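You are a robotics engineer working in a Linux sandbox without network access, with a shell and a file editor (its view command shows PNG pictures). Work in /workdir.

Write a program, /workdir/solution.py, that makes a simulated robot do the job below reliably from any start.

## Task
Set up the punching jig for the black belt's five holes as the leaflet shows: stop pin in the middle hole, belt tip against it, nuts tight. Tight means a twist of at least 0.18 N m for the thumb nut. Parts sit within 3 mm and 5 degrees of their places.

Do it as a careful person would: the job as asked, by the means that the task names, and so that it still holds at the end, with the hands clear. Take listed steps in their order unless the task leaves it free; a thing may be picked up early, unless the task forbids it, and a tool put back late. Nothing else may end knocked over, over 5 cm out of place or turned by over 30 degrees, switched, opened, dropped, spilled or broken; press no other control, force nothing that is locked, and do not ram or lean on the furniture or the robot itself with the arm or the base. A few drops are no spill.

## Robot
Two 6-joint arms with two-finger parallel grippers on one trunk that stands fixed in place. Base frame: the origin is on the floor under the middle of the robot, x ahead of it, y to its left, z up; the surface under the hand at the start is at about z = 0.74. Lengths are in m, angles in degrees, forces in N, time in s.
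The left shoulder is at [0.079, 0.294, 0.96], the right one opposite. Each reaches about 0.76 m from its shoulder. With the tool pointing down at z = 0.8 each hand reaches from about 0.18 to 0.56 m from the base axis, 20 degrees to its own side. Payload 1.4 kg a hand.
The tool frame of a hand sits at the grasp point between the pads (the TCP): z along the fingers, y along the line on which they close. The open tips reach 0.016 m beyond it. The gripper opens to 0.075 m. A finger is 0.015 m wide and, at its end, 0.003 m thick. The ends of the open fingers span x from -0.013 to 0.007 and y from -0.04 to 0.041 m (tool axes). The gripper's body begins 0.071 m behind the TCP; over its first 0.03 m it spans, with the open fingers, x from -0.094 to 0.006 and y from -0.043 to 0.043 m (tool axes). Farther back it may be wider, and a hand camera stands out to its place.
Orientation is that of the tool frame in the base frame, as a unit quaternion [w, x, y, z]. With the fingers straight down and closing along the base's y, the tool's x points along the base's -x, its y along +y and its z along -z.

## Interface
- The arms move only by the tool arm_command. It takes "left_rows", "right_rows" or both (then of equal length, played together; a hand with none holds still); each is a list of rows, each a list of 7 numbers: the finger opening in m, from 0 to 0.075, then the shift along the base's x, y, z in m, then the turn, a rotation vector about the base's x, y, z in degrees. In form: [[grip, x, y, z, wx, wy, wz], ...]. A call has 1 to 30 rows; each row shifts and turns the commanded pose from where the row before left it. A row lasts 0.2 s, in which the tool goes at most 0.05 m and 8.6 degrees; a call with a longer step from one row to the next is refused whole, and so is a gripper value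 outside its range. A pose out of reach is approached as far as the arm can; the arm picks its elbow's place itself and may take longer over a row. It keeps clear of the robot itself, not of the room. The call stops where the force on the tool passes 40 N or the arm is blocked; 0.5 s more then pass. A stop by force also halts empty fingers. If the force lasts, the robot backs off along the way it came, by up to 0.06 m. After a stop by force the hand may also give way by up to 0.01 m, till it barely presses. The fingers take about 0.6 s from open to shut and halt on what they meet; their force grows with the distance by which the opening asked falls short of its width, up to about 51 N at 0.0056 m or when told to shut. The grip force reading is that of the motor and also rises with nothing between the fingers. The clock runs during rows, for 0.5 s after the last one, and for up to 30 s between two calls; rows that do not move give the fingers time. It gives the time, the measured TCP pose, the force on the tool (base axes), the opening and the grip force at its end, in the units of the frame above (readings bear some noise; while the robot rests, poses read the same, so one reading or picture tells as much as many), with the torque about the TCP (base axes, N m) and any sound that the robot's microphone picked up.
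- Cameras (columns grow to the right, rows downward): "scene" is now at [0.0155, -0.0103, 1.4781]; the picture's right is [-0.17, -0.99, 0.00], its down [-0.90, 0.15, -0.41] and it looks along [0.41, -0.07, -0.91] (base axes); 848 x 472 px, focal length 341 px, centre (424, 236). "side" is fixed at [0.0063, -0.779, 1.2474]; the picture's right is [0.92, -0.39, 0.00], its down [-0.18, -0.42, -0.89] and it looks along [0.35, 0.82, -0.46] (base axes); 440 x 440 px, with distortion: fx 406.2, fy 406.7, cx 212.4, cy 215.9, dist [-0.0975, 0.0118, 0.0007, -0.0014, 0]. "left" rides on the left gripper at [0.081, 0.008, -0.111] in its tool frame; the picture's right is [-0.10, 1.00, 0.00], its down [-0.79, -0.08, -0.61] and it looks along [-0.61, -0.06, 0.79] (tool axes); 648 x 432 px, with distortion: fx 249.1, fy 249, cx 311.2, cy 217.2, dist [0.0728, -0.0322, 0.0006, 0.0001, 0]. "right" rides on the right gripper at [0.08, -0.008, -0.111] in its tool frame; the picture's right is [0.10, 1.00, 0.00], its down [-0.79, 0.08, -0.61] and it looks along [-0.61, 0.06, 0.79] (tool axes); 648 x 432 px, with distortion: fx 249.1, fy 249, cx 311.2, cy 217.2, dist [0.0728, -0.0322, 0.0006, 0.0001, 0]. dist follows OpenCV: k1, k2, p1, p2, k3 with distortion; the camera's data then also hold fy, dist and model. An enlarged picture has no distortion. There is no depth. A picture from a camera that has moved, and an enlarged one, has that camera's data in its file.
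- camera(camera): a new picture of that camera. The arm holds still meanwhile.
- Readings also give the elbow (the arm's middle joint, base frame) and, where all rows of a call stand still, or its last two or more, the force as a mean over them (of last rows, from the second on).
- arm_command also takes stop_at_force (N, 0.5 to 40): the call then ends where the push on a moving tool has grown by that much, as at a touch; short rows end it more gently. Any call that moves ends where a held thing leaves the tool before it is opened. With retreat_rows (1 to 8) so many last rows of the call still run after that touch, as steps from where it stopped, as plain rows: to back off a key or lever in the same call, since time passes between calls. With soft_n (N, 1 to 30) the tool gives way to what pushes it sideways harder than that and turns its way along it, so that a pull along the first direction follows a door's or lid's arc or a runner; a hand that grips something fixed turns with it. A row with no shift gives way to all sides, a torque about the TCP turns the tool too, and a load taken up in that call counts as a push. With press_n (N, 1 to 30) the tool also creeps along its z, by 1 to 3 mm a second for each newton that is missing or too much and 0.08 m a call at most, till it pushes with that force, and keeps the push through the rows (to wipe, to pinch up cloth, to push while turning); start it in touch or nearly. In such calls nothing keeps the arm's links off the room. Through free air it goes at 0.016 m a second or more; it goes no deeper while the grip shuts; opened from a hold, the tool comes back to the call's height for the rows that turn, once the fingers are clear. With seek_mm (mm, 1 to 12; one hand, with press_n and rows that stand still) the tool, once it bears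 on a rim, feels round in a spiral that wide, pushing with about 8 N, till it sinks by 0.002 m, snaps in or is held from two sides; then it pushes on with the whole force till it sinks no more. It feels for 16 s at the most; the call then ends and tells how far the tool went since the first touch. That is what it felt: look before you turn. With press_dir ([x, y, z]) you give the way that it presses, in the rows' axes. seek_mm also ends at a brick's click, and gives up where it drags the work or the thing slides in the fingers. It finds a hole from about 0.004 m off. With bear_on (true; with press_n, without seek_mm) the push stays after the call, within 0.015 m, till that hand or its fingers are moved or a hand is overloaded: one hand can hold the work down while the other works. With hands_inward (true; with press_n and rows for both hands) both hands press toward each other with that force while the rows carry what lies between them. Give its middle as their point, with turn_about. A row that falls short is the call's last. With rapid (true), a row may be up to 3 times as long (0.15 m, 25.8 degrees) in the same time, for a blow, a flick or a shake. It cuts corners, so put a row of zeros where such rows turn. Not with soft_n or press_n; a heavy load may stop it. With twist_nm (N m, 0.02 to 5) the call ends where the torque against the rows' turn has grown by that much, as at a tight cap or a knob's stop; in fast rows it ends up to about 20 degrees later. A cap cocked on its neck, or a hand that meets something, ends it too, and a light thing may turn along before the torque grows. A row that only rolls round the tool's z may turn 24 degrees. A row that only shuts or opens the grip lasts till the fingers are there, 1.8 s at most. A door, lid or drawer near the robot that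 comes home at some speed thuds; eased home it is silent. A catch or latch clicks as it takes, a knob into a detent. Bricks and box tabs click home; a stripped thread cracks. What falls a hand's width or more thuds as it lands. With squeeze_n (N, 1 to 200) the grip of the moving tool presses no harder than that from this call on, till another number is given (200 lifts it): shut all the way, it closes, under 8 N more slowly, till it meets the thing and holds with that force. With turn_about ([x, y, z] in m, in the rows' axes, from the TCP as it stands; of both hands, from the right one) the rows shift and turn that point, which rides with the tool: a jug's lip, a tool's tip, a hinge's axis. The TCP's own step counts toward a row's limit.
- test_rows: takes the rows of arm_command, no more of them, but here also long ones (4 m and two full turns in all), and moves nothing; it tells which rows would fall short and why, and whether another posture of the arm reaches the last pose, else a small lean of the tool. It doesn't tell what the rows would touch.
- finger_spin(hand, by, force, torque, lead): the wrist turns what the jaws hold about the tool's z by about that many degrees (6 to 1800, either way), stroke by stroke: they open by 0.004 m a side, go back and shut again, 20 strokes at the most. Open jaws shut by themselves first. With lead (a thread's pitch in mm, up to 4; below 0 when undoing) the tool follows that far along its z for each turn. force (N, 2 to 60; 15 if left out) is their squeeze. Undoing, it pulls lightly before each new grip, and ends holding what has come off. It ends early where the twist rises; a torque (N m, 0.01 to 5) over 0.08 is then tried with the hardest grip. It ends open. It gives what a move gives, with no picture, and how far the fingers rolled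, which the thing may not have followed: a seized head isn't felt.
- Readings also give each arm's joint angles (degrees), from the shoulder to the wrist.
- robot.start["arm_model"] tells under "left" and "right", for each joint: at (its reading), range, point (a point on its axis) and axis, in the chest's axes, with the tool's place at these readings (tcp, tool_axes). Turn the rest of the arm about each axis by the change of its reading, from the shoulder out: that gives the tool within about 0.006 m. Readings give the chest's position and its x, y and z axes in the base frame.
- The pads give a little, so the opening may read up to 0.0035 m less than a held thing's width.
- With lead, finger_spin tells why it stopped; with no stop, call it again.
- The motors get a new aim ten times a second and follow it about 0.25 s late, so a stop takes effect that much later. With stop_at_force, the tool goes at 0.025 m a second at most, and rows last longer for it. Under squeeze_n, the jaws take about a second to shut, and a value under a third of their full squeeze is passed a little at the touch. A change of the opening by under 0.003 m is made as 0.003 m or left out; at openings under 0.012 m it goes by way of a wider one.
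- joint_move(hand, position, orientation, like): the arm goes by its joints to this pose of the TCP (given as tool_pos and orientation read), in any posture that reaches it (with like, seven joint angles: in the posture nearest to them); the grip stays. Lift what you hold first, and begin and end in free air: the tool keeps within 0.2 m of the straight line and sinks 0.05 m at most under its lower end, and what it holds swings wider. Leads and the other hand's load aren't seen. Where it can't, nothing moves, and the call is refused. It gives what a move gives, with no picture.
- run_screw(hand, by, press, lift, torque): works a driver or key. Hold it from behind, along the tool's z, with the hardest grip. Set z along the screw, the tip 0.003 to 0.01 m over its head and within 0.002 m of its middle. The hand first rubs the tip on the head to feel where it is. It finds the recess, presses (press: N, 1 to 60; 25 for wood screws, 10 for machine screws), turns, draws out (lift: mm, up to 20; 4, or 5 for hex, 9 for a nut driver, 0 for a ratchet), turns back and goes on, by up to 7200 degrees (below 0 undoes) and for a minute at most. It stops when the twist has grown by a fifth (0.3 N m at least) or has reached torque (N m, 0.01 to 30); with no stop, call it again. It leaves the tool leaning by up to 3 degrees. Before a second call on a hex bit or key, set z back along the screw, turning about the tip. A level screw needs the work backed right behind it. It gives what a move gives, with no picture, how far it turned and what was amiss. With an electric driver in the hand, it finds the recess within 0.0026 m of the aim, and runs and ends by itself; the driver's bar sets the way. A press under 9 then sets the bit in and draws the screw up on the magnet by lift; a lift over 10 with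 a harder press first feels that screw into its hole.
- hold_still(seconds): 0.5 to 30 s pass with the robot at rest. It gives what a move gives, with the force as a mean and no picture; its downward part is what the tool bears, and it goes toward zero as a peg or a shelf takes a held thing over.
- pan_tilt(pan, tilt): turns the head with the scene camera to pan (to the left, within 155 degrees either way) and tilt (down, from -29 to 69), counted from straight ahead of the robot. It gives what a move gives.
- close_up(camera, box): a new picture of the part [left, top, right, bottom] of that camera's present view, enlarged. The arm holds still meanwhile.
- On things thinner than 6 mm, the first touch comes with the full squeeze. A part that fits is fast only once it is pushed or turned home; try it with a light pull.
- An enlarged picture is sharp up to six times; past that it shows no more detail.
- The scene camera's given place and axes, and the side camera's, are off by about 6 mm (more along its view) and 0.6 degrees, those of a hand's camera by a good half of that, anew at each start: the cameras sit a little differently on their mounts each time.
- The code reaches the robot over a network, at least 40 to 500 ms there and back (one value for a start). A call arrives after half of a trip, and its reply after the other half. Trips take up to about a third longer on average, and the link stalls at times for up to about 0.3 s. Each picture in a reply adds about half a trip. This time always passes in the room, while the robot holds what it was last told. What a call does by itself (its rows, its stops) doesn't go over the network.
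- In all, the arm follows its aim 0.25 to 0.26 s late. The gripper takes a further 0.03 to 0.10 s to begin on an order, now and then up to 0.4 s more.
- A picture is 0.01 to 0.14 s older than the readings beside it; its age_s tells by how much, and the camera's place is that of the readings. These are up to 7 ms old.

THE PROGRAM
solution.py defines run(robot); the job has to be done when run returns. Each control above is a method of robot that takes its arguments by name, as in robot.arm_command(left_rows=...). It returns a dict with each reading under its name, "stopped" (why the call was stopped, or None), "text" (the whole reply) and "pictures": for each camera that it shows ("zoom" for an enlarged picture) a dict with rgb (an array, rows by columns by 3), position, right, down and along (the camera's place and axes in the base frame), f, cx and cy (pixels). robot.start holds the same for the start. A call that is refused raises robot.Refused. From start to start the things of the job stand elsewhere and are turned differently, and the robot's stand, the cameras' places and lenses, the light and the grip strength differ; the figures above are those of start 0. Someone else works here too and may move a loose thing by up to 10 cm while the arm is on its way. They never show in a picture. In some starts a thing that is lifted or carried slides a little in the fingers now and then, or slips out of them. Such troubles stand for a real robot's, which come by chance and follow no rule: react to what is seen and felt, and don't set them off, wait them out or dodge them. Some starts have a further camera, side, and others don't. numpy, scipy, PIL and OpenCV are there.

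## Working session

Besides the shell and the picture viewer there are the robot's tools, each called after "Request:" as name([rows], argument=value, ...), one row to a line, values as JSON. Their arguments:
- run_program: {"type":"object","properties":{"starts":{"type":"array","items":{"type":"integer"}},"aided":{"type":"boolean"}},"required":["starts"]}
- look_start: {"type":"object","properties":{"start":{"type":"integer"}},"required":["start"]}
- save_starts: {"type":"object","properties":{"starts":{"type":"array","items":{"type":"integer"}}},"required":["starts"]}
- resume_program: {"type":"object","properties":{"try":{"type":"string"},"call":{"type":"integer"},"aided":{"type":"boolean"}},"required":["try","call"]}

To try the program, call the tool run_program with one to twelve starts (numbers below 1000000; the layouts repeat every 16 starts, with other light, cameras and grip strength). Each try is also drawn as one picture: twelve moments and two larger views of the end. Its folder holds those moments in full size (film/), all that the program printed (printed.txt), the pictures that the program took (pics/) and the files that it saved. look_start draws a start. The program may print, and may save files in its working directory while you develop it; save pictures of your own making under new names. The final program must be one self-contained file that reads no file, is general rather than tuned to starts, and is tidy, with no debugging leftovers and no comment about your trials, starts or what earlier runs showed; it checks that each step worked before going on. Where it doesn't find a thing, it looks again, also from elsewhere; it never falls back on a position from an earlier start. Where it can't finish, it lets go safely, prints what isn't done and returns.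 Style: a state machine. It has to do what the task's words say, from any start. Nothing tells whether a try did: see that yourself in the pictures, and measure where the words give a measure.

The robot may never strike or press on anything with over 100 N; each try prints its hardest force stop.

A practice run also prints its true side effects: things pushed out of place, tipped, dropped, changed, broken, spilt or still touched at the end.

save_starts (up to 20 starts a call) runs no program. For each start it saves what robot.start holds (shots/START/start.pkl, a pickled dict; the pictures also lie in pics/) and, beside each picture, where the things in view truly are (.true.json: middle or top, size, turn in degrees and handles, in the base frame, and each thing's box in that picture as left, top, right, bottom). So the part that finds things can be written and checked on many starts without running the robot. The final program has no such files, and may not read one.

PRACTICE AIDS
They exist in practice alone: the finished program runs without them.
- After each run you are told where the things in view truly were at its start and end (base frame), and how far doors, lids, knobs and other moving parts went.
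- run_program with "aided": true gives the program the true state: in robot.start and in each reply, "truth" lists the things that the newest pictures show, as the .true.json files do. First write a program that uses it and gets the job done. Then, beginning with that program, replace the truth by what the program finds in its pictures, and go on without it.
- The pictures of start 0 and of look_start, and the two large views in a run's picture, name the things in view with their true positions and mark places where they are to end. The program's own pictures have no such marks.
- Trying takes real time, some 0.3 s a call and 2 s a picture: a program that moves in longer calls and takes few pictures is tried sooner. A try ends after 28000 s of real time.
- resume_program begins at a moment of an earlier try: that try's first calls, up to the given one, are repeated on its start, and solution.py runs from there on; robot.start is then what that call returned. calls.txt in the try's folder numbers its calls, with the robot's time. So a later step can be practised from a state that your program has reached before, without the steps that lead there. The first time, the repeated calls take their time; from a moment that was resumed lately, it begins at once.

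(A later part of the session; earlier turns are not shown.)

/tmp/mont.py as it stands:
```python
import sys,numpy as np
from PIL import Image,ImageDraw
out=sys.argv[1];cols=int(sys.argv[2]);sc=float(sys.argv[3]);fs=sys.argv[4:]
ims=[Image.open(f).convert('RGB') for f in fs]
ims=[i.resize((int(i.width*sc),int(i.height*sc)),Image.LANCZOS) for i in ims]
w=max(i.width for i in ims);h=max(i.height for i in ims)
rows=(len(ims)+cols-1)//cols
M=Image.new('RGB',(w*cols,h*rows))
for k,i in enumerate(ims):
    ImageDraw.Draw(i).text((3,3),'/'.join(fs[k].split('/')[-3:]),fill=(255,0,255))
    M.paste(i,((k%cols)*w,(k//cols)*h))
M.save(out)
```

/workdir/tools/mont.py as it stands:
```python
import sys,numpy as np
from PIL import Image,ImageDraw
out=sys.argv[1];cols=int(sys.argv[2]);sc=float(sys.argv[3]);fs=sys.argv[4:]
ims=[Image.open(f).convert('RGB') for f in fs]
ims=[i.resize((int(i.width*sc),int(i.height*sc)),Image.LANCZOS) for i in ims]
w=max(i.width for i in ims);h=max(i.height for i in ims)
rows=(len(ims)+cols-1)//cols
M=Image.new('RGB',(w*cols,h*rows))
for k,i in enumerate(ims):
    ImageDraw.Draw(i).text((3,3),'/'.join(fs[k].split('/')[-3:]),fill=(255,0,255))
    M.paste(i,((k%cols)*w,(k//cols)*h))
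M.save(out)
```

```bash
cd /workdir && head -60 runs/046_start213/debug.txt; ls runs/046_start213/pics | head -20; ls runs/046_start213/fits | head -30
```

```text
208 == recover belt t=321
211 == survey belt t=326
213   settle 0 calls, left [ 0.57 -0.48 -0.85  0.19 -0.16 -0.2 ]
216   fit 2 S nut q0.00 0 [0. 0. 0. 0. 0. 0.]
216   fit 3 S nut q0.00 0 [0. 0. 0. 0. 0. 0.]
217   fit 5 S belt q0.08 231 [ 2.12 -0.25  0.18 -0.01 -0.03  2.77]
218   fit 6 S belt q0.28 207 [-0.19  1.37 -0.22  0.04  0.02 -0.53]
218   guesses belt ['0.70@0.242,-0.071', '0.70@0.396,-0.091'] -> None
219   fit 7 S belt q0.09 238 [ 1.02 -1.07  0.59 -1.72  0.32  3.83]
219   fit 8 S belt q0.09 230 [ 1.23 -0.65  0.54 -1.33 -0.33  4.08]
219   fit 9 S belt q0.07 236 [ 1.06  0.13  0.35  0.64 -0.27 -3.65]
220   fit 10 S belt q0.13 165 [ 1.85 -0.19  0.88  1.12  2.75 -2.05]
221   fit 11 S belt q0.17 120 [-0.54 -0.78 -0.13  0.05  0.68 -4.77]
222   fit 12 S belt q0.19 142 [-2.79  2.39 -1.3  -2.   -3.94 -3.06]
222   fit 13 S belt q0.22 168 [ 1.17  0.71  0.21 -1.55  1.85 -0.01]
223   fit 14 S belt q0.27 137 [ -0.08  -1.89   0.32   1.01  -0.17 -10.09]
223   fit 15 S belt q0.28 108 [ -1.26  -2.17   0.08   1.09  -0.61 -10.72]
224   fit 16 S belt q0.15 178 [ 1.64 -2.9   1.42  0.78  3.66  8.76]
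225   fit 17 S belt q0.43 110 [-3.31  2.31 -2.15  3.28  4.9  -1.69]
225   fit 18 S belt q0.22 112 [ 2.99 -1.74  1.48 -4.2  -1.06 10.59]
225   guesses belt ['0.62@0.242,-0.058', '0.58@0.243,-0.069', '0.53@0.243,-0.069', '0.52@0.354,-0.222', '0.42@0.228,-0.134'] -> None
226   fit 19 S belt q0.25 185 [ 5.05  0.68  0.48 -0.01 -0.01  2.58]
226   fit 20 S belt q0.37 199 [ 5.8  -0.74  0.5  -0.01 -0.1   3.65]
226   fit 21 S belt q0.35 199 [ 4.1   1.26  0.25  0.01 -0.08  2.71]
226   fit 22 S belt q0.21 214 [ 2.29  2.09  0.1   0.05 -0.01 -1.77]
227   fit 23 S belt q0.12 175 [-1.23  0.06 -0.02  0.   -0.01 -3.38]
228   fit 24 S belt q0.32 210 [ 0.76  7.47  1.72 -0.32 -0.13 -0.92]
229   fit 25 S belt q0.20 152 [2.91 7.59 0.01 0.07 0.04 0.89]
230   fit 26 S belt q0.17 232 [ 1.64  1.13  0.43  0.02 -0.05 -0.18]
231   fit 27 S belt q0.25 177 [-1.1   1.71 -0.31  0.04 -0.03 -1.88]
232   fit 28 S belt q0.17 221 [-4.   -1.9  -0.85  0.05  0.03 -0.86]
232   fit 29 S belt q0.18 166 [ 1.65 -0.84 -0.04  0.02 -0.01 -3.69]
233   fit 30 S belt q0.14 107 [-3.85  0.05 -0.09  0.01  0.09 -3.39]
233   guesses belt ['0.48@0.671,-0.223', '0.46@0.303,-0.080', '0.46@0.411,0.797', '0.44@0.341,0.591', '0.43@0.422,0.772'] -> None
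233 == plan belt t=334
233 == scout belt t=334
235   settle 1 calls, left [ 0.11  0.32 -0.73 -0.09 -0.01  0.05]
237   fit 31 H belt q0.45 111 [-0.45  0.77  0.03  0.03  0.05  0.62]
237   fit 32 H belt q0.39 107 [-1.8   0.94  0.18  0.02  0.05  0.37]
238   fit 33 H belt q0.21 100 [-0.86 -0.07 -0.24 -0.02  0.01 -0.05]
238   fit 34 H belt q0.15 88 [ 0.83  0.66  0.45 -0.3  -0.02  6.86]
238   fit 35 H belt q0.15 145 [-3.18 -0.52 -0.86  0.08 -0.05 -1.95]
239   fit 36 H belt q0.10 149 [ 3.04  0.33 -0.27  0.   -0.02 -0.74]
240   fit 37 H belt q0.28 141 [-4.22 -0.09 -1.27 -0.16  0.05  9.78]
241   fit 38 H belt q0.00 0 [0. 0. 0. 0. 0. 0.]
242   fit 39 H belt q0.79 117 [-2.9   1.79  0.12 -0.24  0.    3.69]
243   fit 40 H belt q0.00 0 [0. 0. 0. 0. 0. 0.]
244   fit 41 H belt q0.15 147 [-4.91 -0.85 -1.66 -0.04 -0.1   3.89]
245   fit 42 H belt q0.31 100 [ 2.13  0.83 -0.05  0.04  0.01  1.6 ]
245   guesses belt ['0.37@0.141,-0.070', '0.31@0.498,0.491', '0.30@0.142,-0.038', '0.28@0.168,-0.070', '0.28@0.451,0.438'] -> None
246   settle 0 calls, left [-0.91  0.31  0.19 -0.02  0.02  0.21]
248   fit 43 H belt q0.27 147 [ 2.3  -0.32  0.11 -0.06  0.27 -0.46]
249   fit 44 H belt q0.19 213 [-0.52  0.73  0.02 -0.01 -0.06 -3.35]
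250   fit 45 H belt q0.23 157 [ 2.93  0.57 -0.69  0.02  0.06 -0.13]
251   fit 46 H belt q0.24 190 [ 1.65 -2.5  -0.58 -0.12 -0.02 -6.03]
252   fit 47 H belt q0.10 66 [-4.49  0.03  1.07 -0.02 -0.23 -1.33]
252   fit 48 H belt q0.06 172 [ 3.3   1.3  -0.81 -0.02 -0.11 -0.57]
253   fit 49 H belt q0.18 182 [ 4.69 -0.78  0.61 -0.05  0.11  1.63]
254   fit 50 H belt q0.06 186 [ 0.3   0.66 -0.1  -0.   -0.01  0.1 ]
255   fit 51 H belt q0.21 189 [ 2.29  3.14  0.8  -0.13  0.03 -2.39]
1000_zoom.json
1000_zoom.png
1001_zoom.json
1001_zoom.png
1004_zoom.json
1004_zoom.png
1005_zoom.json
1005_zoom.png
1006_zoom.json
1006_zoom.png
1007_zoom.json
1007_zoom.png
1008_zoom.json
1008_zoom.png
1009_zoom.json
1009_zoom.png
1015_zoom.json
1015_zoom.png
1016_zoom.json
1016_zoom.png
005_belt.jpg
006_belt.jpg
007_belt.jpg
008_belt.jpg
009_belt.jpg
010_belt.jpg
011_belt.jpg
012_belt.jpg
013_belt.jpg
014_belt.jpg
015_belt.jpg
016_belt.jpg
017_belt.jpg
018_belt.jpg
019_belt.jpg
020_belt.jpg
021_belt.jpg
022_belt.jpg
023_belt.jpg
024_belt.jpg
025_belt.jpg
026_belt.jpg
027_belt.jpg
028_belt.jpg
029_belt.jpg
030_belt.jpg
031_belt.jpg
032_belt.jpg
033_belt.jpg
034_belt.jpg
```

```bash
cd /workdir && cat src/c_vision.py
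```

```text
# ---------------------------------------------------------------- seeing

# Colours are compared as logarithms (brightness, red-green, yellow-blue), so that the step across
# an edge doesn't depend on the exposure or the colour cast.
TO_TONE = np.array([[1 / 3, 1 / 3, 1 / 3], [1, -1, 0], [0.5, 0.5, -1]], np.float32)

# material: its tone against the table's, and how much its brightness varies with the light
TONES = {
    "wood": (0.0, 0.0, 0.0, 0.15),
    "green": (-0.65, -0.50, -0.50, 0.25),
    "steel": (0.1, -0.10, -0.30, 0.45),
    "bevel": (-0.5, -0.10, -0.30, 0.45),
    "finger": (-1.2, -0.10, -0.35, 0.4),
    "rod": (-0.4, -0.03, -0.18, 0.45),
    "brass bore": (-1.0, 0.15, 0.5, 0.45),
    "hole": (-1.3, -0.15, -0.35, 0.5),
    "blue": (-0.15, -0.62, -0.88, 0.25),
    "red": (-0.7, 1.0, 0.38, 0.3),
    "red top": (-0.5, 0.7, 0.15, 0.4),
    "brass": (-0.2, 0.13, 0.66, 0.6),
    "black": (-0.9, -0.11, -0.34, 0.4),
    "walnut": (-0.7, 0.22, 0.17, 0.3),
    "hand": (-1.2, -0.10, -0.35, 0.4),
}
SHADE = 0.35
SEEN = 0.45  # the quality from which a fit is believed
CONFIRMED = 0.3  # the same where the thing has just been seen there
FOUND = 0.4  # the least quality, weighed by how well the outline matched, of a thing that was searched for

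Fit = namedtuple("Fit", "pose cov quality count")
Edges = namedtuple("Edges", "view points directions step slack typed")


class View:
    """A picture and its camera, whose pose may be given in place of the one that came with it."""

    def __init__(self, picture, camera=None):
        self.rgb = np.asarray(picture["rgb"])
        self.size = np.array(self.rgb.shape[1::-1])
        self.f = np.array([picture["f"], picture.get("fy", picture["f"])], float)
        self.centre = np.array([picture["cx"], picture["cy"]], float) - 0.5
        self.dist = np.asarray(picture.get("dist", np.zeros(5)), float)
        self.camera = camera_pose(picture) if camera is None else camera
        self.tone = np.log(self.rgb.astype(np.float32) + 10) @ TO_TONE.T

    @property
    def eye(self):
        return self.camera[:3, 3]

    def project(self, points):
        local = (np.asarray(points) - self.eye) @ self.camera[:3, :3]
        xy = np.clip(local[..., :2] / np.maximum(local[..., 2:], 1e-3), -1.6, 1.6)
        k1, k2, p1, p2, _ = self.dist
        x, y, r2 = xy[..., 0], xy[..., 1], np.minimum((xy ** 2).sum(-1), 2.6)
        gain = 1 + k1 * r2 + k2 * r2 ** 2
        bent = np.stack([x * gain + 2 * p1 * x * y + p2 * (r2 + 2 * x * x),
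                         y * gain + 2 * p2 * x * y + p1 * (r2 + 2 * y * y)], -1)
        return bent * self.f + self.centre

    def rays(self, uv):
        """The directions of those pixels of an enlarged picture, which has no distortion."""
        return unit(np.insert((uv - self.centre) / self.f, 2, 1, axis=-1) @ self.camera[:3, :3].T)

    def inside(self, uv, margin=0):
        return np.all((uv >= margin) & (uv <= self.size - 1 - margin), axis=-1)

    def pixel(self, point):
        """The size in m of one pixel at that point."""
        return max((point - self.eye) @ self.camera[:3, 2], 0.03) / self.f[0]


def camera_pose(picture):
    axes = np.column_stack([picture["right"], picture["down"], picture["along"]])
    return pose(picture["position"], Rotation.from_matrix(axes).as_matrix())


def lookup(image, uv):
    flat = uv.reshape(-1, uv.shape[-2], 2).astype(np.float32)
    return cv2.remap(image, flat, None, cv2.INTER_LINEAR, borderMode=cv2.BORDER_REPLICATE).reshape(*uv.shape[:-1], -1)


def visible_edges(view, solids, T, others, most=2400):
    """Edge points of a body that the view should show, each with the change of tone across it."""
    eye = apply(inv(T), view.eye)
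    found = [np.zeros((0, 7))]
    for solid in solids:
        middle = apply(T, solid.middle)
        pixel = view.pixel(middle)
        if view.inside(view.project(middle), -1.5 * solid.radius / pixel):
            points, directions = solid.edges(eye, max(3 * pixel, min(8 * pixel, solid.radius / 8)))
            found.append(np.c_[points, directions, np.full(len(points), solid.sunk)])
    found = np.vstack(found)
    found = found[view.inside(view.project(apply(T, found[:, :3])), 6)]
    found = found[np.linspace(0, len(found) - 1, min(len(found), most)).astype(int)]
    points, directions = found[:, :3], found[:, 3:6]

    rays = apply(T, points) - view.eye
    distance, rays = norm(rays, axis=1) - found[:, 6], unit(rays)
    across = np.cross(rays, directions @ T[:3, :3].T)
    side = unit(across) * 2.0 / view.f[0]
    bodies = [(solids, T)] + list(others)
    depth = cast(view.eye, rays, bodies)[0]
    keep = np.flatnonzero((depth > distance - 0.4 * MM) & (norm(across, axis=1) > 0.3))
    (d0, m0, n0), (d1, m1, n1) = (cast(view.eye, unit(rays[keep] + s * side[keep]), bodies) for s in (-1, 1))
    typed = m0 != m1
    real = (typed | ((n0 * n1).sum(1) < 0.8)) & (m0 != "hand") & (m1 != "hand")
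    real &= np.minimum(d0, d1) > distance[keep] - (3 * MM + 8 * distance[keep] / view.f[0]) / norm(across[keep], axis=1)
    t0, t1 = (np.array([TONES[name] for name in m]).reshape(-1, 4) for m in (m0, m1))
    step = t1[:, :3] - t0[:, :3]
    step[:, 0] += SHADE * (n1[:, 2] - n0[:, 2])
    slack = np.hypot(t0[:, 3], t1[:, 3])
    return Edges(view, points[keep][real], directions[keep][real], step[real], slack[real], typed[real])


def edge_normals(edges, T):
    """Where the edge points fall in the picture, and the unit normals of the edges there."""
    world = apply(T, edges.points)
    uv = edges.view.project(world)
    along = unit(edges.view.project(world + 0.1 * MM * edges.directions @ T[:3, :3].T) - uv)
    return uv, np.c_[-along[:, 1], along[:, 0]]


def edge_match(edges, step):
    """0 to 1: how well measured steps of tone (edge, trial, 3) agree with the expected ones."""
    expected = edges.step[:, None, :]
    colour = norm(edges.step[:, 1:], axis=1)[:, None]
    off = step - 0.8 * expected
    light = (off[..., 0] / (edges.slack[:, None] + 0.3 * np.abs(expected[..., 0]) + 0.5 * colour)) ** 2
    hue = (off[..., 1:] ** 2).sum(-1) / (0.12 + 0.35 * colour) ** 2
    strength = (step ** 2).sum(-1)
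    return strength / (strength + 0.12 ** 2) * np.exp(-0.5 * hue) / (1 + light / 3) ** 2


def best_shift(edges, T, reach):
    """The shift in the picture, up to reach pixels, under which the edges match best, and that match."""
    pick = np.linspace(0, len(edges.points) - 1, min(len(edges.points), 250)).astype(int)
    edges = Edges(edges.view, *(a[pick] for a in edges[1:]))
    uv, normal = edge_normals(edges, T)
    stride = max(1.5, reach / 14)
    tone = cv2.GaussianBlur(edges.view.tone, (0, 0), 0.5 * stride)
    ticks = np.arange(-reach, reach + 1e-6, stride)
    shifts = np.array([s for s in itertools.product(ticks, ticks) if norm(s) <= reach])
    at, half = uv[:, None] + shifts, max(2.0, 1.1 * stride) * normal[:, None]
    match = edge_match(edges, lookup(tone, at + half) - lookup(tone, at - half)) * edges.view.inside(at)
    score = np.average(match, axis=0, weights=0.3 + edges.typed) * (1 - 0.1 * (norm(shifts, axis=1) / reach) ** 2)
    return shifts[score.argmax()], score.max(), stride


def edge_offsets(edges, T, reach):
    """For each edge point: how far along its normal the matching edge lies, and how well it matches."""
    uv, normal = edge_normals(edges, T)
    ticks = np.arange(-int(reach) - 4, int(reach) + 5)
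    line = uv[:, None] + ticks[:, None] * normal[:, None]
    along = np.c_[normal[:, 1], -normal[:, 0]][:, None]
    profile = sum(lookup(edges.view.tone, line + k * along) for k in (-1.5, 0, 1.5)) / 3
    slope = norm(profile[:, 4:-2] - profile[:, 2:-4], axis=-1)
    before, here, after = slope[:, :-2], slope[:, 1:-1], slope[:, 2:]
    match = edge_match(edges, (profile[:, 7:-1] + profile[:, 6:-2] - profile[:, 2:-6] - profile[:, 1:-7]) / 2)
    match = match * ((here >= before) & (here > after) & edges.view.inside(line[:, 4:-4], 2))
    ticks = ticks[4:-4]
    rank = match * np.sqrt(here / (here.max(1, keepdims=True) + 1e-6)) * np.exp(-0.5 * (ticks / (0.8 * reach)) ** 2)
    row, best = np.arange(len(uv)), rank.argmax(1)
    a, b, c = before[row, best], here[row, best], after[row, best]
    fraction = np.clip(0.5 * (a - c) / np.minimum(a - 2 * b + c, -1e-6), -0.5, 0.5)
    return ticks[best] + fraction, match[row, best]


def edge_jacobian(edges, T):
    """Pixels that each edge point moves along its normal for a step of the body."""
    uv, normal = edge_normals(edges, T)
    moved = [edges.view.project(apply(T @ nudge(1e-5 * e), edges.points)) for e in np.eye(6)]
    return np.stack([((m - uv) * normal).sum(1) for m in moved], 1) / 1e-5


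def agreement(normals, agrees, weights):
    """0 to 1: how well the edges agree, as a whole and in the direction in which they do so least."""
    shown, matched = (normals.T @ (normals * w[:, None]) + np.eye(3) for w in (weights, weights * agrees))
    return np.sqrt(np.average(agrees, weights=weights) * np.linalg.eigvals(inv(shown) @ matched).real.min())


def fit(views, solids, T0, cov, others=()):
    """Fit a body's edges to the views, from the pose T0 with that covariance (in the body's frame)."""
    def gather(T):
        found = (visible_edges(view, solids, T, others) for view in views)
        return [edges for edges in found if len(edges.points) > 8]

    T, sets = T0, gather(T0)
    if not sets:
        return Fit(T0, cov, 0.0, 0)
    main = max(sets, key=lambda edges: len(edges.points))
    middle = main.points.mean(0)
    J = np.stack([main.view.project(apply(T0 @ nudge(1e-5 * e), middle)) - main.view.project(apply(T0, middle))
                  for e in np.eye(6)], 1) / 1e-5
    reach = 2.5 * np.sqrt(np.linalg.eigvalsh(J @ cov @ J.T).max())
    remaining = cov
    if reach > 6:
        offset, _, stride = best_shift(main, T0, min(reach, 120))
        gain = cov @ J.T @ inv(J @ cov @ J.T + np.eye(2) * stride ** 2 / 4)
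        T, remaining = T0 @ nudge(gain @ offset), cov - gain @ J @ cov
        sets = gather(T)
    doubt = max([np.sqrt(np.einsum("ij,jk,ik->i", j, remaining, j)).mean()
                 for j in (edge_jacobian(edges, T) for edges in sets)], default=0)
    reaches = [r for r in (20, 14, 10, 7, 5) if r < 4 * doubt + 4] + [4, 3, 3]
    prior = inv(cov + 1e-12 * np.eye(6))
    information = prior
    for k, reach in enumerate(reaches):
        if k in (2, len(reaches) - 2):
            sets = gather(T)
        if not sets:
            return Fit(T0, cov, 0.0, 0)
        offset, match = np.hstack([edge_offsets(edges, T, reach) for edges in sets])
        J = np.vstack([edge_jacobian(edges, T) for edges in sets])
        typed = np.hstack([edges.typed for edges in sets])
        strength = match * (0.4 + 0.6 * typed) * min(1, 12 / np.sqrt(len(J)))
        drift, step = step_of(inv(T0) @ T), np.zeros(6)
        for scale in (0.6 * reach, 0.4 * reach, 0.3 * reach, 0.25 * reach):
            weight = strength / (1 + ((offset - J @ step) / scale) ** 2) ** 2 / max(1, reach / 4) ** 2
            information = prior + J.T @ (J * weight[:, None])
            step = np.linalg.solve(information, J.T @ (weight * offset) - prior @ drift)
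        T = T @ nudge(step)
    agrees = np.minimum(match / 0.35, 1) * np.exp(-0.5 * ((offset - J @ step) / 1.5) ** 2)
    return Fit(T, inv(information), agreement(unit(J[:, :3]), agrees, 0.2 + typed), len(J))


def fit_near(view, kind, T, mm, degrees, others):
    """Fit a thing from doubts along the base's axes. If it lies on its side, it can't be sunk in another."""
    A = carry_step(pose(rot=T[:3, :3].T))
    found = fit([view], kind.solids, T, A @ spread(np.asarray(mm), np.asarray(degrees)) @ A.T, others)
    sunk = np.zeros(len(kind.skin), bool)
    for solids, place in others if on_its_side(T) else ():
        points = apply(inv(place) @ found.pose, kind.skin)
        sunk |= np.any([solid.holds(points, -0.5 * MM) for solid in solids], axis=0)
    return found._replace(quality=found.quality * (1 - sunk.mean()) ** 2)


# ---------------------------------------------------------------- searching

def table_tone(view):
    spots = np.array([(x, y, TABLE) for x in np.arange(0.25, 0.66, 0.01) for y in np.arange(-0.6, 0.6, 0.01)])
    uv = view.project(spots)
    uv = uv[view.inside(uv)]
    tones = lookup(view.tone, uv[None])[0] if len(uv) > 30 else view.tone.reshape(-1, 3)
    return np.median(tones[tones[:, 2] >= np.percentile(tones[:, 2], 35)], axis=0)


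def likeness(view, material):
    """For each pixel, from 0 to 1: that it shows the material and not the table."""
    tone = cv2.GaussianBlur(view.tone, (0, 0), 0.8) - table_tone(view)

    def chance(name):
        *mean, slack = TONES[name]
        off = (tone - np.float32(mean)) / np.float32([slack + 0.1, *[0.08 + 0.2 * norm(mean[1:])] * 2])
        return np.exp(-0.5 * (off ** 2).sum(-1))

    own = chance(material)
    return own / (own + chance("wood") + 0.05)


def change(view, earlier):
    """For each pixel, from 0 to 1: that it shows something else than in the earlier view."""
    step = cv2.GaussianBlur(view.tone - earlier.tone, (0, 0), 0.8)
    step = ((step - np.median(step, axis=(0, 1))) ** 2 @ np.float32([1, 3, 3])) ** 2
    return step / (step + 0.25 ** 4)


def silhouette(view, solids, T, corner, size):
    """The mask of a body in the part of the picture that begins at the corner."""
    mask = np.zeros(size[::-1], np.uint8)
    for solid in solids:
        uv = (view.project(apply(T, solid.corners)) - corner) * 8
        cv2.fillConvexPoly(mask, cv2.convexHull(uv.astype(np.int32)), 1, shift=3)
    return mask


def on_table(view, uv, height):
    """The point of the table over which that pixel's ray passes at that height."""
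    ray = view.rays(uv)
    return view.eye + ray * (TABLE + height - view.eye[2]) / min(ray[2], -0.05) - UP * height


def match_outline(view, like, solids, T, patch):
    """Slide the body's outline over a patch of the likeness; the best score and the pose there."""
    uv = view.project(apply(T, np.vstack([solid.corners for solid in solids])))
    rim = max(2, int(4 * MM / view.pixel(T[:3, 3])))
    corner = np.floor(uv.min(0)).astype(int) - rim
    size = np.ceil(uv.max(0)).astype(int) + rim + 1 - corner
    inner = silhouette(view, solids, T, corner, size)
    ring = cv2.dilate(inner, np.ones((2 * rim + 1,) * 2, np.uint8)) - inner
    template = (inner / max(inner.sum(), 1) - ring / max(ring.sum(), 1)).astype(np.float32)
    (left, top), extent = patch[:2] - size // 2, patch[2:] + size
    area = cv2.warpAffine(like, np.float32([[1, 0, -left], [0, 1, -top]]), tuple(int(v) for v in extent))
    _, score, _, place = cv2.minMaxLoc(cv2.matchTemplate(area, template, cv2.TM_CCORR))
    middle = view.project(T[:3, 3]) + (left, top) + place - corner
    return score, pose(on_table(view, middle, T[2, 3] - TABLE) + UP * (T[2, 3] - TABLE), T[:3, :3])


def search(view, like, kind, solids, known):
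    """Rough poses, with scores, at which the outline of the solids covers a patch of the likeness."""
    blobs = cv2.morphologyEx((like > 0.5).astype(np.uint8), cv2.MORPH_CLOSE, np.ones((3, 3), np.uint8))
    _, _, patches, middles = cv2.connectedComponentsWithStats(blobs)
    found = []
    for patch, uv in zip(patches[1:], middles[1:]):
        if patch[4] < 20:
            continue
        ray = view.rays(uv)
        ground = max((view.eye + ray * cast(view.eye, ray[None], known)[0])[2] - TABLE, 0)
        for rest in (raised(rest, ground) for rest in kind.rests):
            spot = on_table(view, uv, rest[2, 3])
            if not (0.1 < spot[0] < 0.8 and abs(spot[1]) < 0.75 and ground < 0.07):
                continue
            if not 0.15 < patch[4] / max(silhouette(view, solids, pose(spot) @ rest, np.zeros(2), view.size).sum(), 1) < 6:
                continue
            yaws = range(0, 360, 6) if on_its_side(rest) else [0] if kind.round else range(0, 360 // len(kind.turns), 5)
            tried = [match_outline(view, like, solids, pose(spot) @ turn("z", yaw) @ rest, patch[:4]) for yaw in yaws]
            scores = np.array([score for score, _ in tried])
            peaks = (scores >= np.roll(scores, 1)) & (scores >= np.roll(scores, -1)) & (scores > 0.8 * scores.max())
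            found += [tried[k] for k in np.flatnonzero(peaks) if scores[k] > 0.2]
    return found


def search_colour(view, kind, known):
    """Where the view shows the kind's colour, outside the known bodies."""
    rays = view.rays(np.dstack(np.meshgrid(*(np.arange(1, size, 3) for size in view.size))))
    free = cast(view.eye, rays.reshape(-1, 3), known)[1].reshape(rays.shape[:2]) == "wood"
    like = likeness(view, kind.colour) * cv2.resize(np.float32(free), tuple(int(size) for size in view.size))
    return search(view, like, kind, [solid for solid in kind.solids if solid.material == kind.colour], [])


def collar_up(view, T):
    """Whether the thumb nut that stands at T shows its collar's rim; the other face is plain."""
    a, r = np.meshgrid(np.arange(0, 360, 8) * DEG, np.arange(6.75, 11.3, 0.25), indexing="ij")
    face = T[:3, 3] + np.dstack([r * np.cos(a), r * np.sin(a), np.full(r.shape, 7 if T[2, 2] > 0 else 2.6)]) * MM
    light = lookup(cv2.GaussianBlur(view.tone, (0, 0), 1.5), view.project(face))[..., 0]
    return np.median(np.abs(light[:, 6:] - 2 * light[:, 3:-3] + light[:, :-6]).max(1)) > 0.13
```

```bash
cd /workdir && ls runs/046_start213/pics | sort -n | head -14; python tools/mont.py /tmp/m.png 2 0.9 runs/046_start213/pics/$(ls runs/046_start213/pics | sort -n | grep png | sed -n 3p) runs/046_start213/pics/$(ls runs/046_start213/pics | sort -n | grep png | sed -n 4p) runs/046_start213/fits/024_belt.jpg runs/046_start213/fits/039_belt.jpg
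```

```text
248_scene.json
248_scene.png
249_zoom.json
249_zoom.png
250_zoom.json
250_zoom.png
251_zoom.json
251_zoom.png
252_zoom.json
252_zoom.png
253_zoom.json
253_zoom.png
254_zoom.json
254_zoom.png
```

View /tmp/m.png

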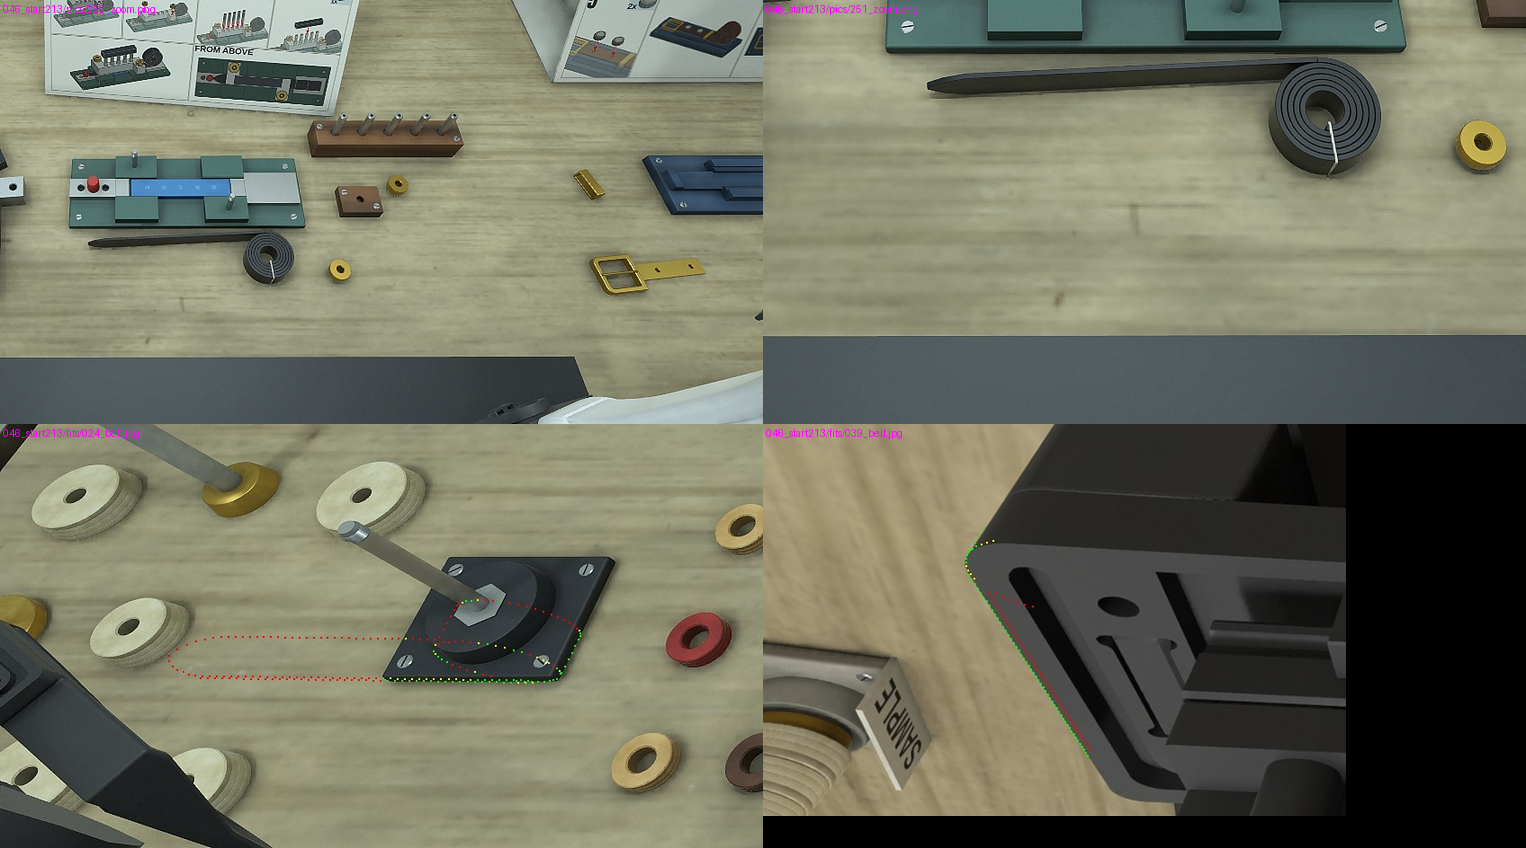

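```bash
cd /workdir && python tools/mont.py /tmp/m.png 2 0.9 runs/046_start213/fits/01[9]_belt.jpg runs/046_start213/fits/02[0-2]_belt.jpg; cat tools/dev.py | head -60; sed -n 1,200p exp/debug.py
```

```text
import sys,json,glob,pickle,os
from PIL import Image
def load_src(*names):
    g={}
    for f in sorted(glob.glob('/workdir/src/*.py')):
        if not names or os.path.basename(f)[0] in names: exec(compile(open(f).read(),f,'exec'),g)
    return g
import numpy as np, cv2
def pic(f):
    f=f if f.endswith('.png') else glob.glob(f+'*.png')[0]
    p=json.load(open(f[:-4]+'.json')); p['rgb']=np.array(Image.open(f).convert('RGB')); return p
def overlay(g,view,items,others=(),sc=1,text=''):
    im=cv2.resize(view.rgb,None,fx=sc,fy=sc,interpolation=cv2.INTER_CUBIC)
    for solids,T in items:
        e=g['visible_edges'](view,solids,T,others)
        if len(e.points)==0: continue
        uv,n=g['edge_normals'](e,T); off,m=g['edge_offsets'](e,T,3)
        for p,o,k in zip(uv,off,m):
            c=(0,255,0) if k>0.2 and abs(o)<1.5 else (255,255,0) if k>0.2 else (255,0,0)
            q=((p+0.5)*sc).astype(int); im[max(q[1]-1,0):q[1]+1,max(q[0]-1,0):q[0]+1]=c
    cv2.putText(im,text,(4,14),0,0.45,(255,0,255),1)
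    return im
def sheet(ims,out,cols=3,sc=1):
    ims=[cv2.resize(i,None,fx=sc,fy=sc,interpolation=cv2.INTER_AREA) for i in ims]
    w=max(i.shape[1] for i in ims);h=max(i.shape[0] for i in ims);rows=(len(ims)+cols-1)//cols
    M=np.zeros((rows*h,cols*w,3),np.uint8)
    for k,i in enumerate(ims): M[k//cols*h:k//cols*h+i.shape[0],k%cols*w:k%cols*w+i.shape[1]]=i
    Image.fromarray(M).save(out)
def load_log(run):
    L=pickle.load(open(f'/workdir/runs/{run}/log.pkl','rb'))
    for l in L:
        for p in l['out'].get('pictures',{}).values(): p['rgb']=cv2.imdecode(p['rgb'],1)
    return L
def bundle(g,make,D,items,free,iters=4):
    """items: list of [views,T,cov,others]; refines dims D (mm) jointly with the poses."""
    G=type('G',(),g)
    for it in range(iters):
        S=make(D); Sk=[make({**D,k:D[k]+0.05}) for k in free]
        H=np.eye(len(free))*0.3; b=np.zeros(len(free)); rr=[]
        for item in items:
            views,T,cov,others=item[:4]
            r=g['fit'](views,S,T,cov,others); item[1]=T=r.pose
            A=[];B=[];O=[];W=[]
            for v in views:
                eye=g['apply'](np.linalg.inv(T),v.eye)
                e=g['visible_edges'](v,S,T,others)
                if len(e.points)<8: continue
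                off,m=g['edge_offsets'](e,T,4 if it<2 else 3); Jp=g['edge_jacobian'](e,T); uv,n=g['edge_normals'](e,T)
                # which solid/edge does each point belong to: nearest dense sample
                from scipy.spatial import cKDTree
                def dense(SS,ref):
                    out=[]
                    for s,s0 in zip(SS,ref):
                        if hasattr(s,'rims'):
                            rims=s.rims[1:] if s.flat else s.rims
                            P=[s.rim(z,rad,90)[0] for z,rad in rims]
                            if not s.flat: P+=[P[0]+(P[1]-P[0])*t for t in np.linspace(0.03,0.97,16)]
                            out+=P
                        else:
                            out+=[a+(c-a)*np.linspace(0.002,0.998,120)[:,None] for a,c in s.lines]
DBG=open('debug.txt','w',buffering=1)
def dbg(*a): print(len(LOG)+BASE[0],*a,file=DBG)
U6=np.r_[[MM]*3,[DEG]*3]
_fit=fit; NF=[0]; os.makedirs('fits',exist_ok=True)
def _name(solids):
    for k in (JIG,RACK,HOLDER,PAD,PIN,BELT,GUIDE,NUT,PUNCH,BAR):
        if solids[0] is k.solids[0]: return k.name.split()[-1]
    return solids[0].material
def fit(views,solids,T0,cov,others=()):
    f=_fit(views,solids,T0,cov,others); NF[0]+=1; n=_name(solids)
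    d=np.r_[f.pose[:3,3]-T0[:3,3],rotation_vector(f.pose[:3,:3]@T0[:3,:3].T)]/U6
    scene=views[0].size[0]>700
    if not scene or f.quality<0.7 or len(views)>1 or views[0].f[0]>1000: dbg('  fit',NF[0],'S' if scene else 'H',n,'q%.2f'%f.quality,f.count,d)
    if not scene or views[0].f[0]>1000:
        ims=[]
        for v in views:
            im=v.rgb.copy(); e=visible_edges(v,solids,f.pose,others)
            if len(e.points):
                uv,nn=edge_normals(e,f.pose); off,m=edge_offsets(e,f.pose,3)
                for p,o,k in zip(uv,off,m):
                    q=(p+0.5).astype(int); im[max(q[1]-1,0):q[1]+1,max(q[0]-1,0):q[0]+1]=(0,255,0) if k>0.2 and abs(o)<1.5 else (255,255,0) if k>0.2 else (255,0,0)
            ims.append(im)
        Image.fromarray(np.hstack(ims)).save('fits/%03d_%s.jpg'%(NF[0],n),quality=88)
        FITS.append(dict(n=NF[0],call=len(LOG),name=n,cams=[(v.call,v.camera.copy()) for v in views],T0=T0,cov=cov,fit=tuple(f),others=[(_name(s),len(s),T) for s,T in others]))
    return f
FITS=[]
_vi=View.__init__
def _init(self,*a,**k): _vi(self,*a,**k); self.call=len(LOG)
View.__init__=_init
SNAP=("plan","insert","recover","finish","release","survey")
KINDS={k.name:k for k in (JIG,RACK,HOLDER,PAD,PIN,BELT,GUIDE,NUT,PUNCH,BAR)}
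class _P(pickle.Pickler):
    def persistent_id(s,o):
        if isinstance(o,Kind): return ('k',o.name)
        if isinstance(o,Link): return ('link',)
        if isinstance(o,Relief): return ('none',)
        if isinstance(o,View): return ('v',cv2.imencode('.png',o.rgb)[1].tobytes() if o.size[0]>700 else None,tuple(o.size),tuple(o.f),tuple(o.centre),tuple(o.dist),o.camera.tolist())
        if isinstance(o,Transfer): return ('t',o.arm.side,*[np.asarray(v).tolist() for v in o[1:]])
        if isinstance(o,type) and o.__name__ in ('Job','Arm','Bench','Thing'): return ('c',o.__name__)
BASE=[0]
def snapshot(job,name):
    os.makedirs('snap',exist_ok=True)
    with open('snap/%04d_%s.pkl'%(len(LOG)+BASE[0],name),'wb') as f: _P(f).dump(job.__dict__)
def restore(robot,path):
    link=Link(robot); BASE[0]=int(os.path.basename(path)[:4])
    class U(pickle.Unpickler):
        def persistent_load(s,p):
            if p[0]=='k': return KINDS[p[1]]
            if p[0]=='link': return link
            if p[0]=='c': return globals()[p[1]]
            if p[0]=='t': return p
            if p[0]=='v':
                rgb=cv2.imdecode(np.frombuffer(p[1],np.uint8),1) if p[1] else np.zeros((*p[2][::-1],3),np.uint8)
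                return View(dict(rgb=rgb,f=p[3][0],fy=p[3][1],cx=p[4][0]+.5,cy=p[4][1]+.5,dist=p[5]),np.array(p[6]))
    job=Job.__new__(Job); job.__dict__=U(open(path,'rb')).load()
    job.__dict__.setdefault('misses',0); old='belt_seen' not in job.bench.__dict__; job.bench.__dict__.setdefault('belt_seen',None)
    if old: job.bench.watch_belt()
    for t in job.bench.things: t.__dict__.setdefault('shoves',[])
    if job.transfer:
        t=job.transfer
        if len(t)==7: t=(*t[:3],job.thing.kind.width,*t[3:])
        job.transfer=Transfer(job.arms[t[1]=='right'],*[np.array(v) if isinstance(v,list) else v for v in t[2:]])
        job.relief=job.bench.relief(job.thing)
    if 'left_tool_pos' not in link.readings: link.call('hold_still',seconds=0.5)
    return job
def _wrap(name):
    f=getattr(Job,name)
    def g(self,*a,**k):
        dbg('==',name,self.thing and self.thing.kind.name,'t=%.0f'%self.link.readings['clock'])
        if name in SNAP: snapshot(self,name)
        try: r=f(self,*a,**k)
        except Trouble as e: dbg('   TROUBLE',e); raise
        except Exception as e: import traceback; dbg('   TROUBLE CRASH',traceback.format_exc()); raise
        if name=='plan' and self.transfer and self.thing and not self.thing.placed:
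            p=self.transfer; dbg('   plan',p.arm.side,'tilt %.0f'%np.degrees(np.arctan2(-p.grip[2,0],-p.grip[2,2])),'pinch',apply(p.grip,PINCH)*1000,'open',p.opening,'final',p.final,joints_for(p.arm.side,p.source@p.grip).round(),joints_for(p.arm.side,p.target@p.grip).round())
        if name in('stroke','grasp'): dbg('   grip',self.arm.opening,self.arm.read('gripper_force'),self.link.readings['stopped'],'Tz',self.arm.read('torque')[2])
        if name=='reach_nut': dbg('   ring',self.arm.side,len(self.ring),joints_for(self.arm.side,self.ring[0]).round(),joints_for(self.arm.side,self.ring[-1]).round(),'tilt %.0f'%np.degrees(np.arccos(-self.ring[0][2,2])))
        if name=='tighten': dbg('   twist',self.thing.twist,'height',self.thing.pose[2,3]-self.bench.goal(self.thing)[2,3])
        if name=='check': dbg('   sits',step_of(inv(self.bench.goal(self.thing))@self.thing.pose)/U6)
        if name=='calibrate':
            for a in self.arms: dbg('   cal',a.side,a.error)
        return r
    g.__name__=name; setattr(Job,name,g)
for _n in 'prepare calibrate survey plan approach grasp carry align insert release check screw slide recover finish seek_hidden tighten regrip reach_nut stroke inspect give_up scout start_thread anchor shove'.split():
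    if hasattr(Job,_n): _wrap(_n)
_settle=Arm.settle
def settle(self,T,*a,**k):
    n=len(LOG); _settle(self,T,*a,**k); dbg('  settle',len(LOG)-n,'calls, left',np.r_[T[:3,3]-self.tool[:3,3],rotation_vector(T[:3,:3]@self.tool[:3,:3].T)]/U6)
Arm.settle=settle
_step=Arm.step
def step(self,T):
    A=self.tool; r=_step(self,T); dbg('    step',(T-A)[:3,3]*1e3,'short',r*1e3,'F',self.read('ft_force'),'T',self.read('torque')); return r
Arm.step=step
_lower=Arm.lower
def lower(self,T,*a,**k):
    r=_lower(self,T,*a,**k); dbg('  lower -> %.1f'%(r*1e3),'off',(self.tool-T)[:3,3]*1e3); return r
Arm.lower=lower
_bf=Bench.best_fit
def best_fit(self,kind,guesses,*a,**k):
    r=_bf(self,kind,guesses,*a,**k); dbg('  guesses',kind.name,['%.2f@%.3f,%.3f'%(s,T[0,3],T[1,3]) for s,T in sorted(guesses,key=lambda g:-g[0])[:5]],'->',None if r is None else r[:3,3]); return r
Bench.best_fit=best_fit
def finish_debug():
    save(); pickle.dump(FITS,open('fits.pkl','wb'))
```

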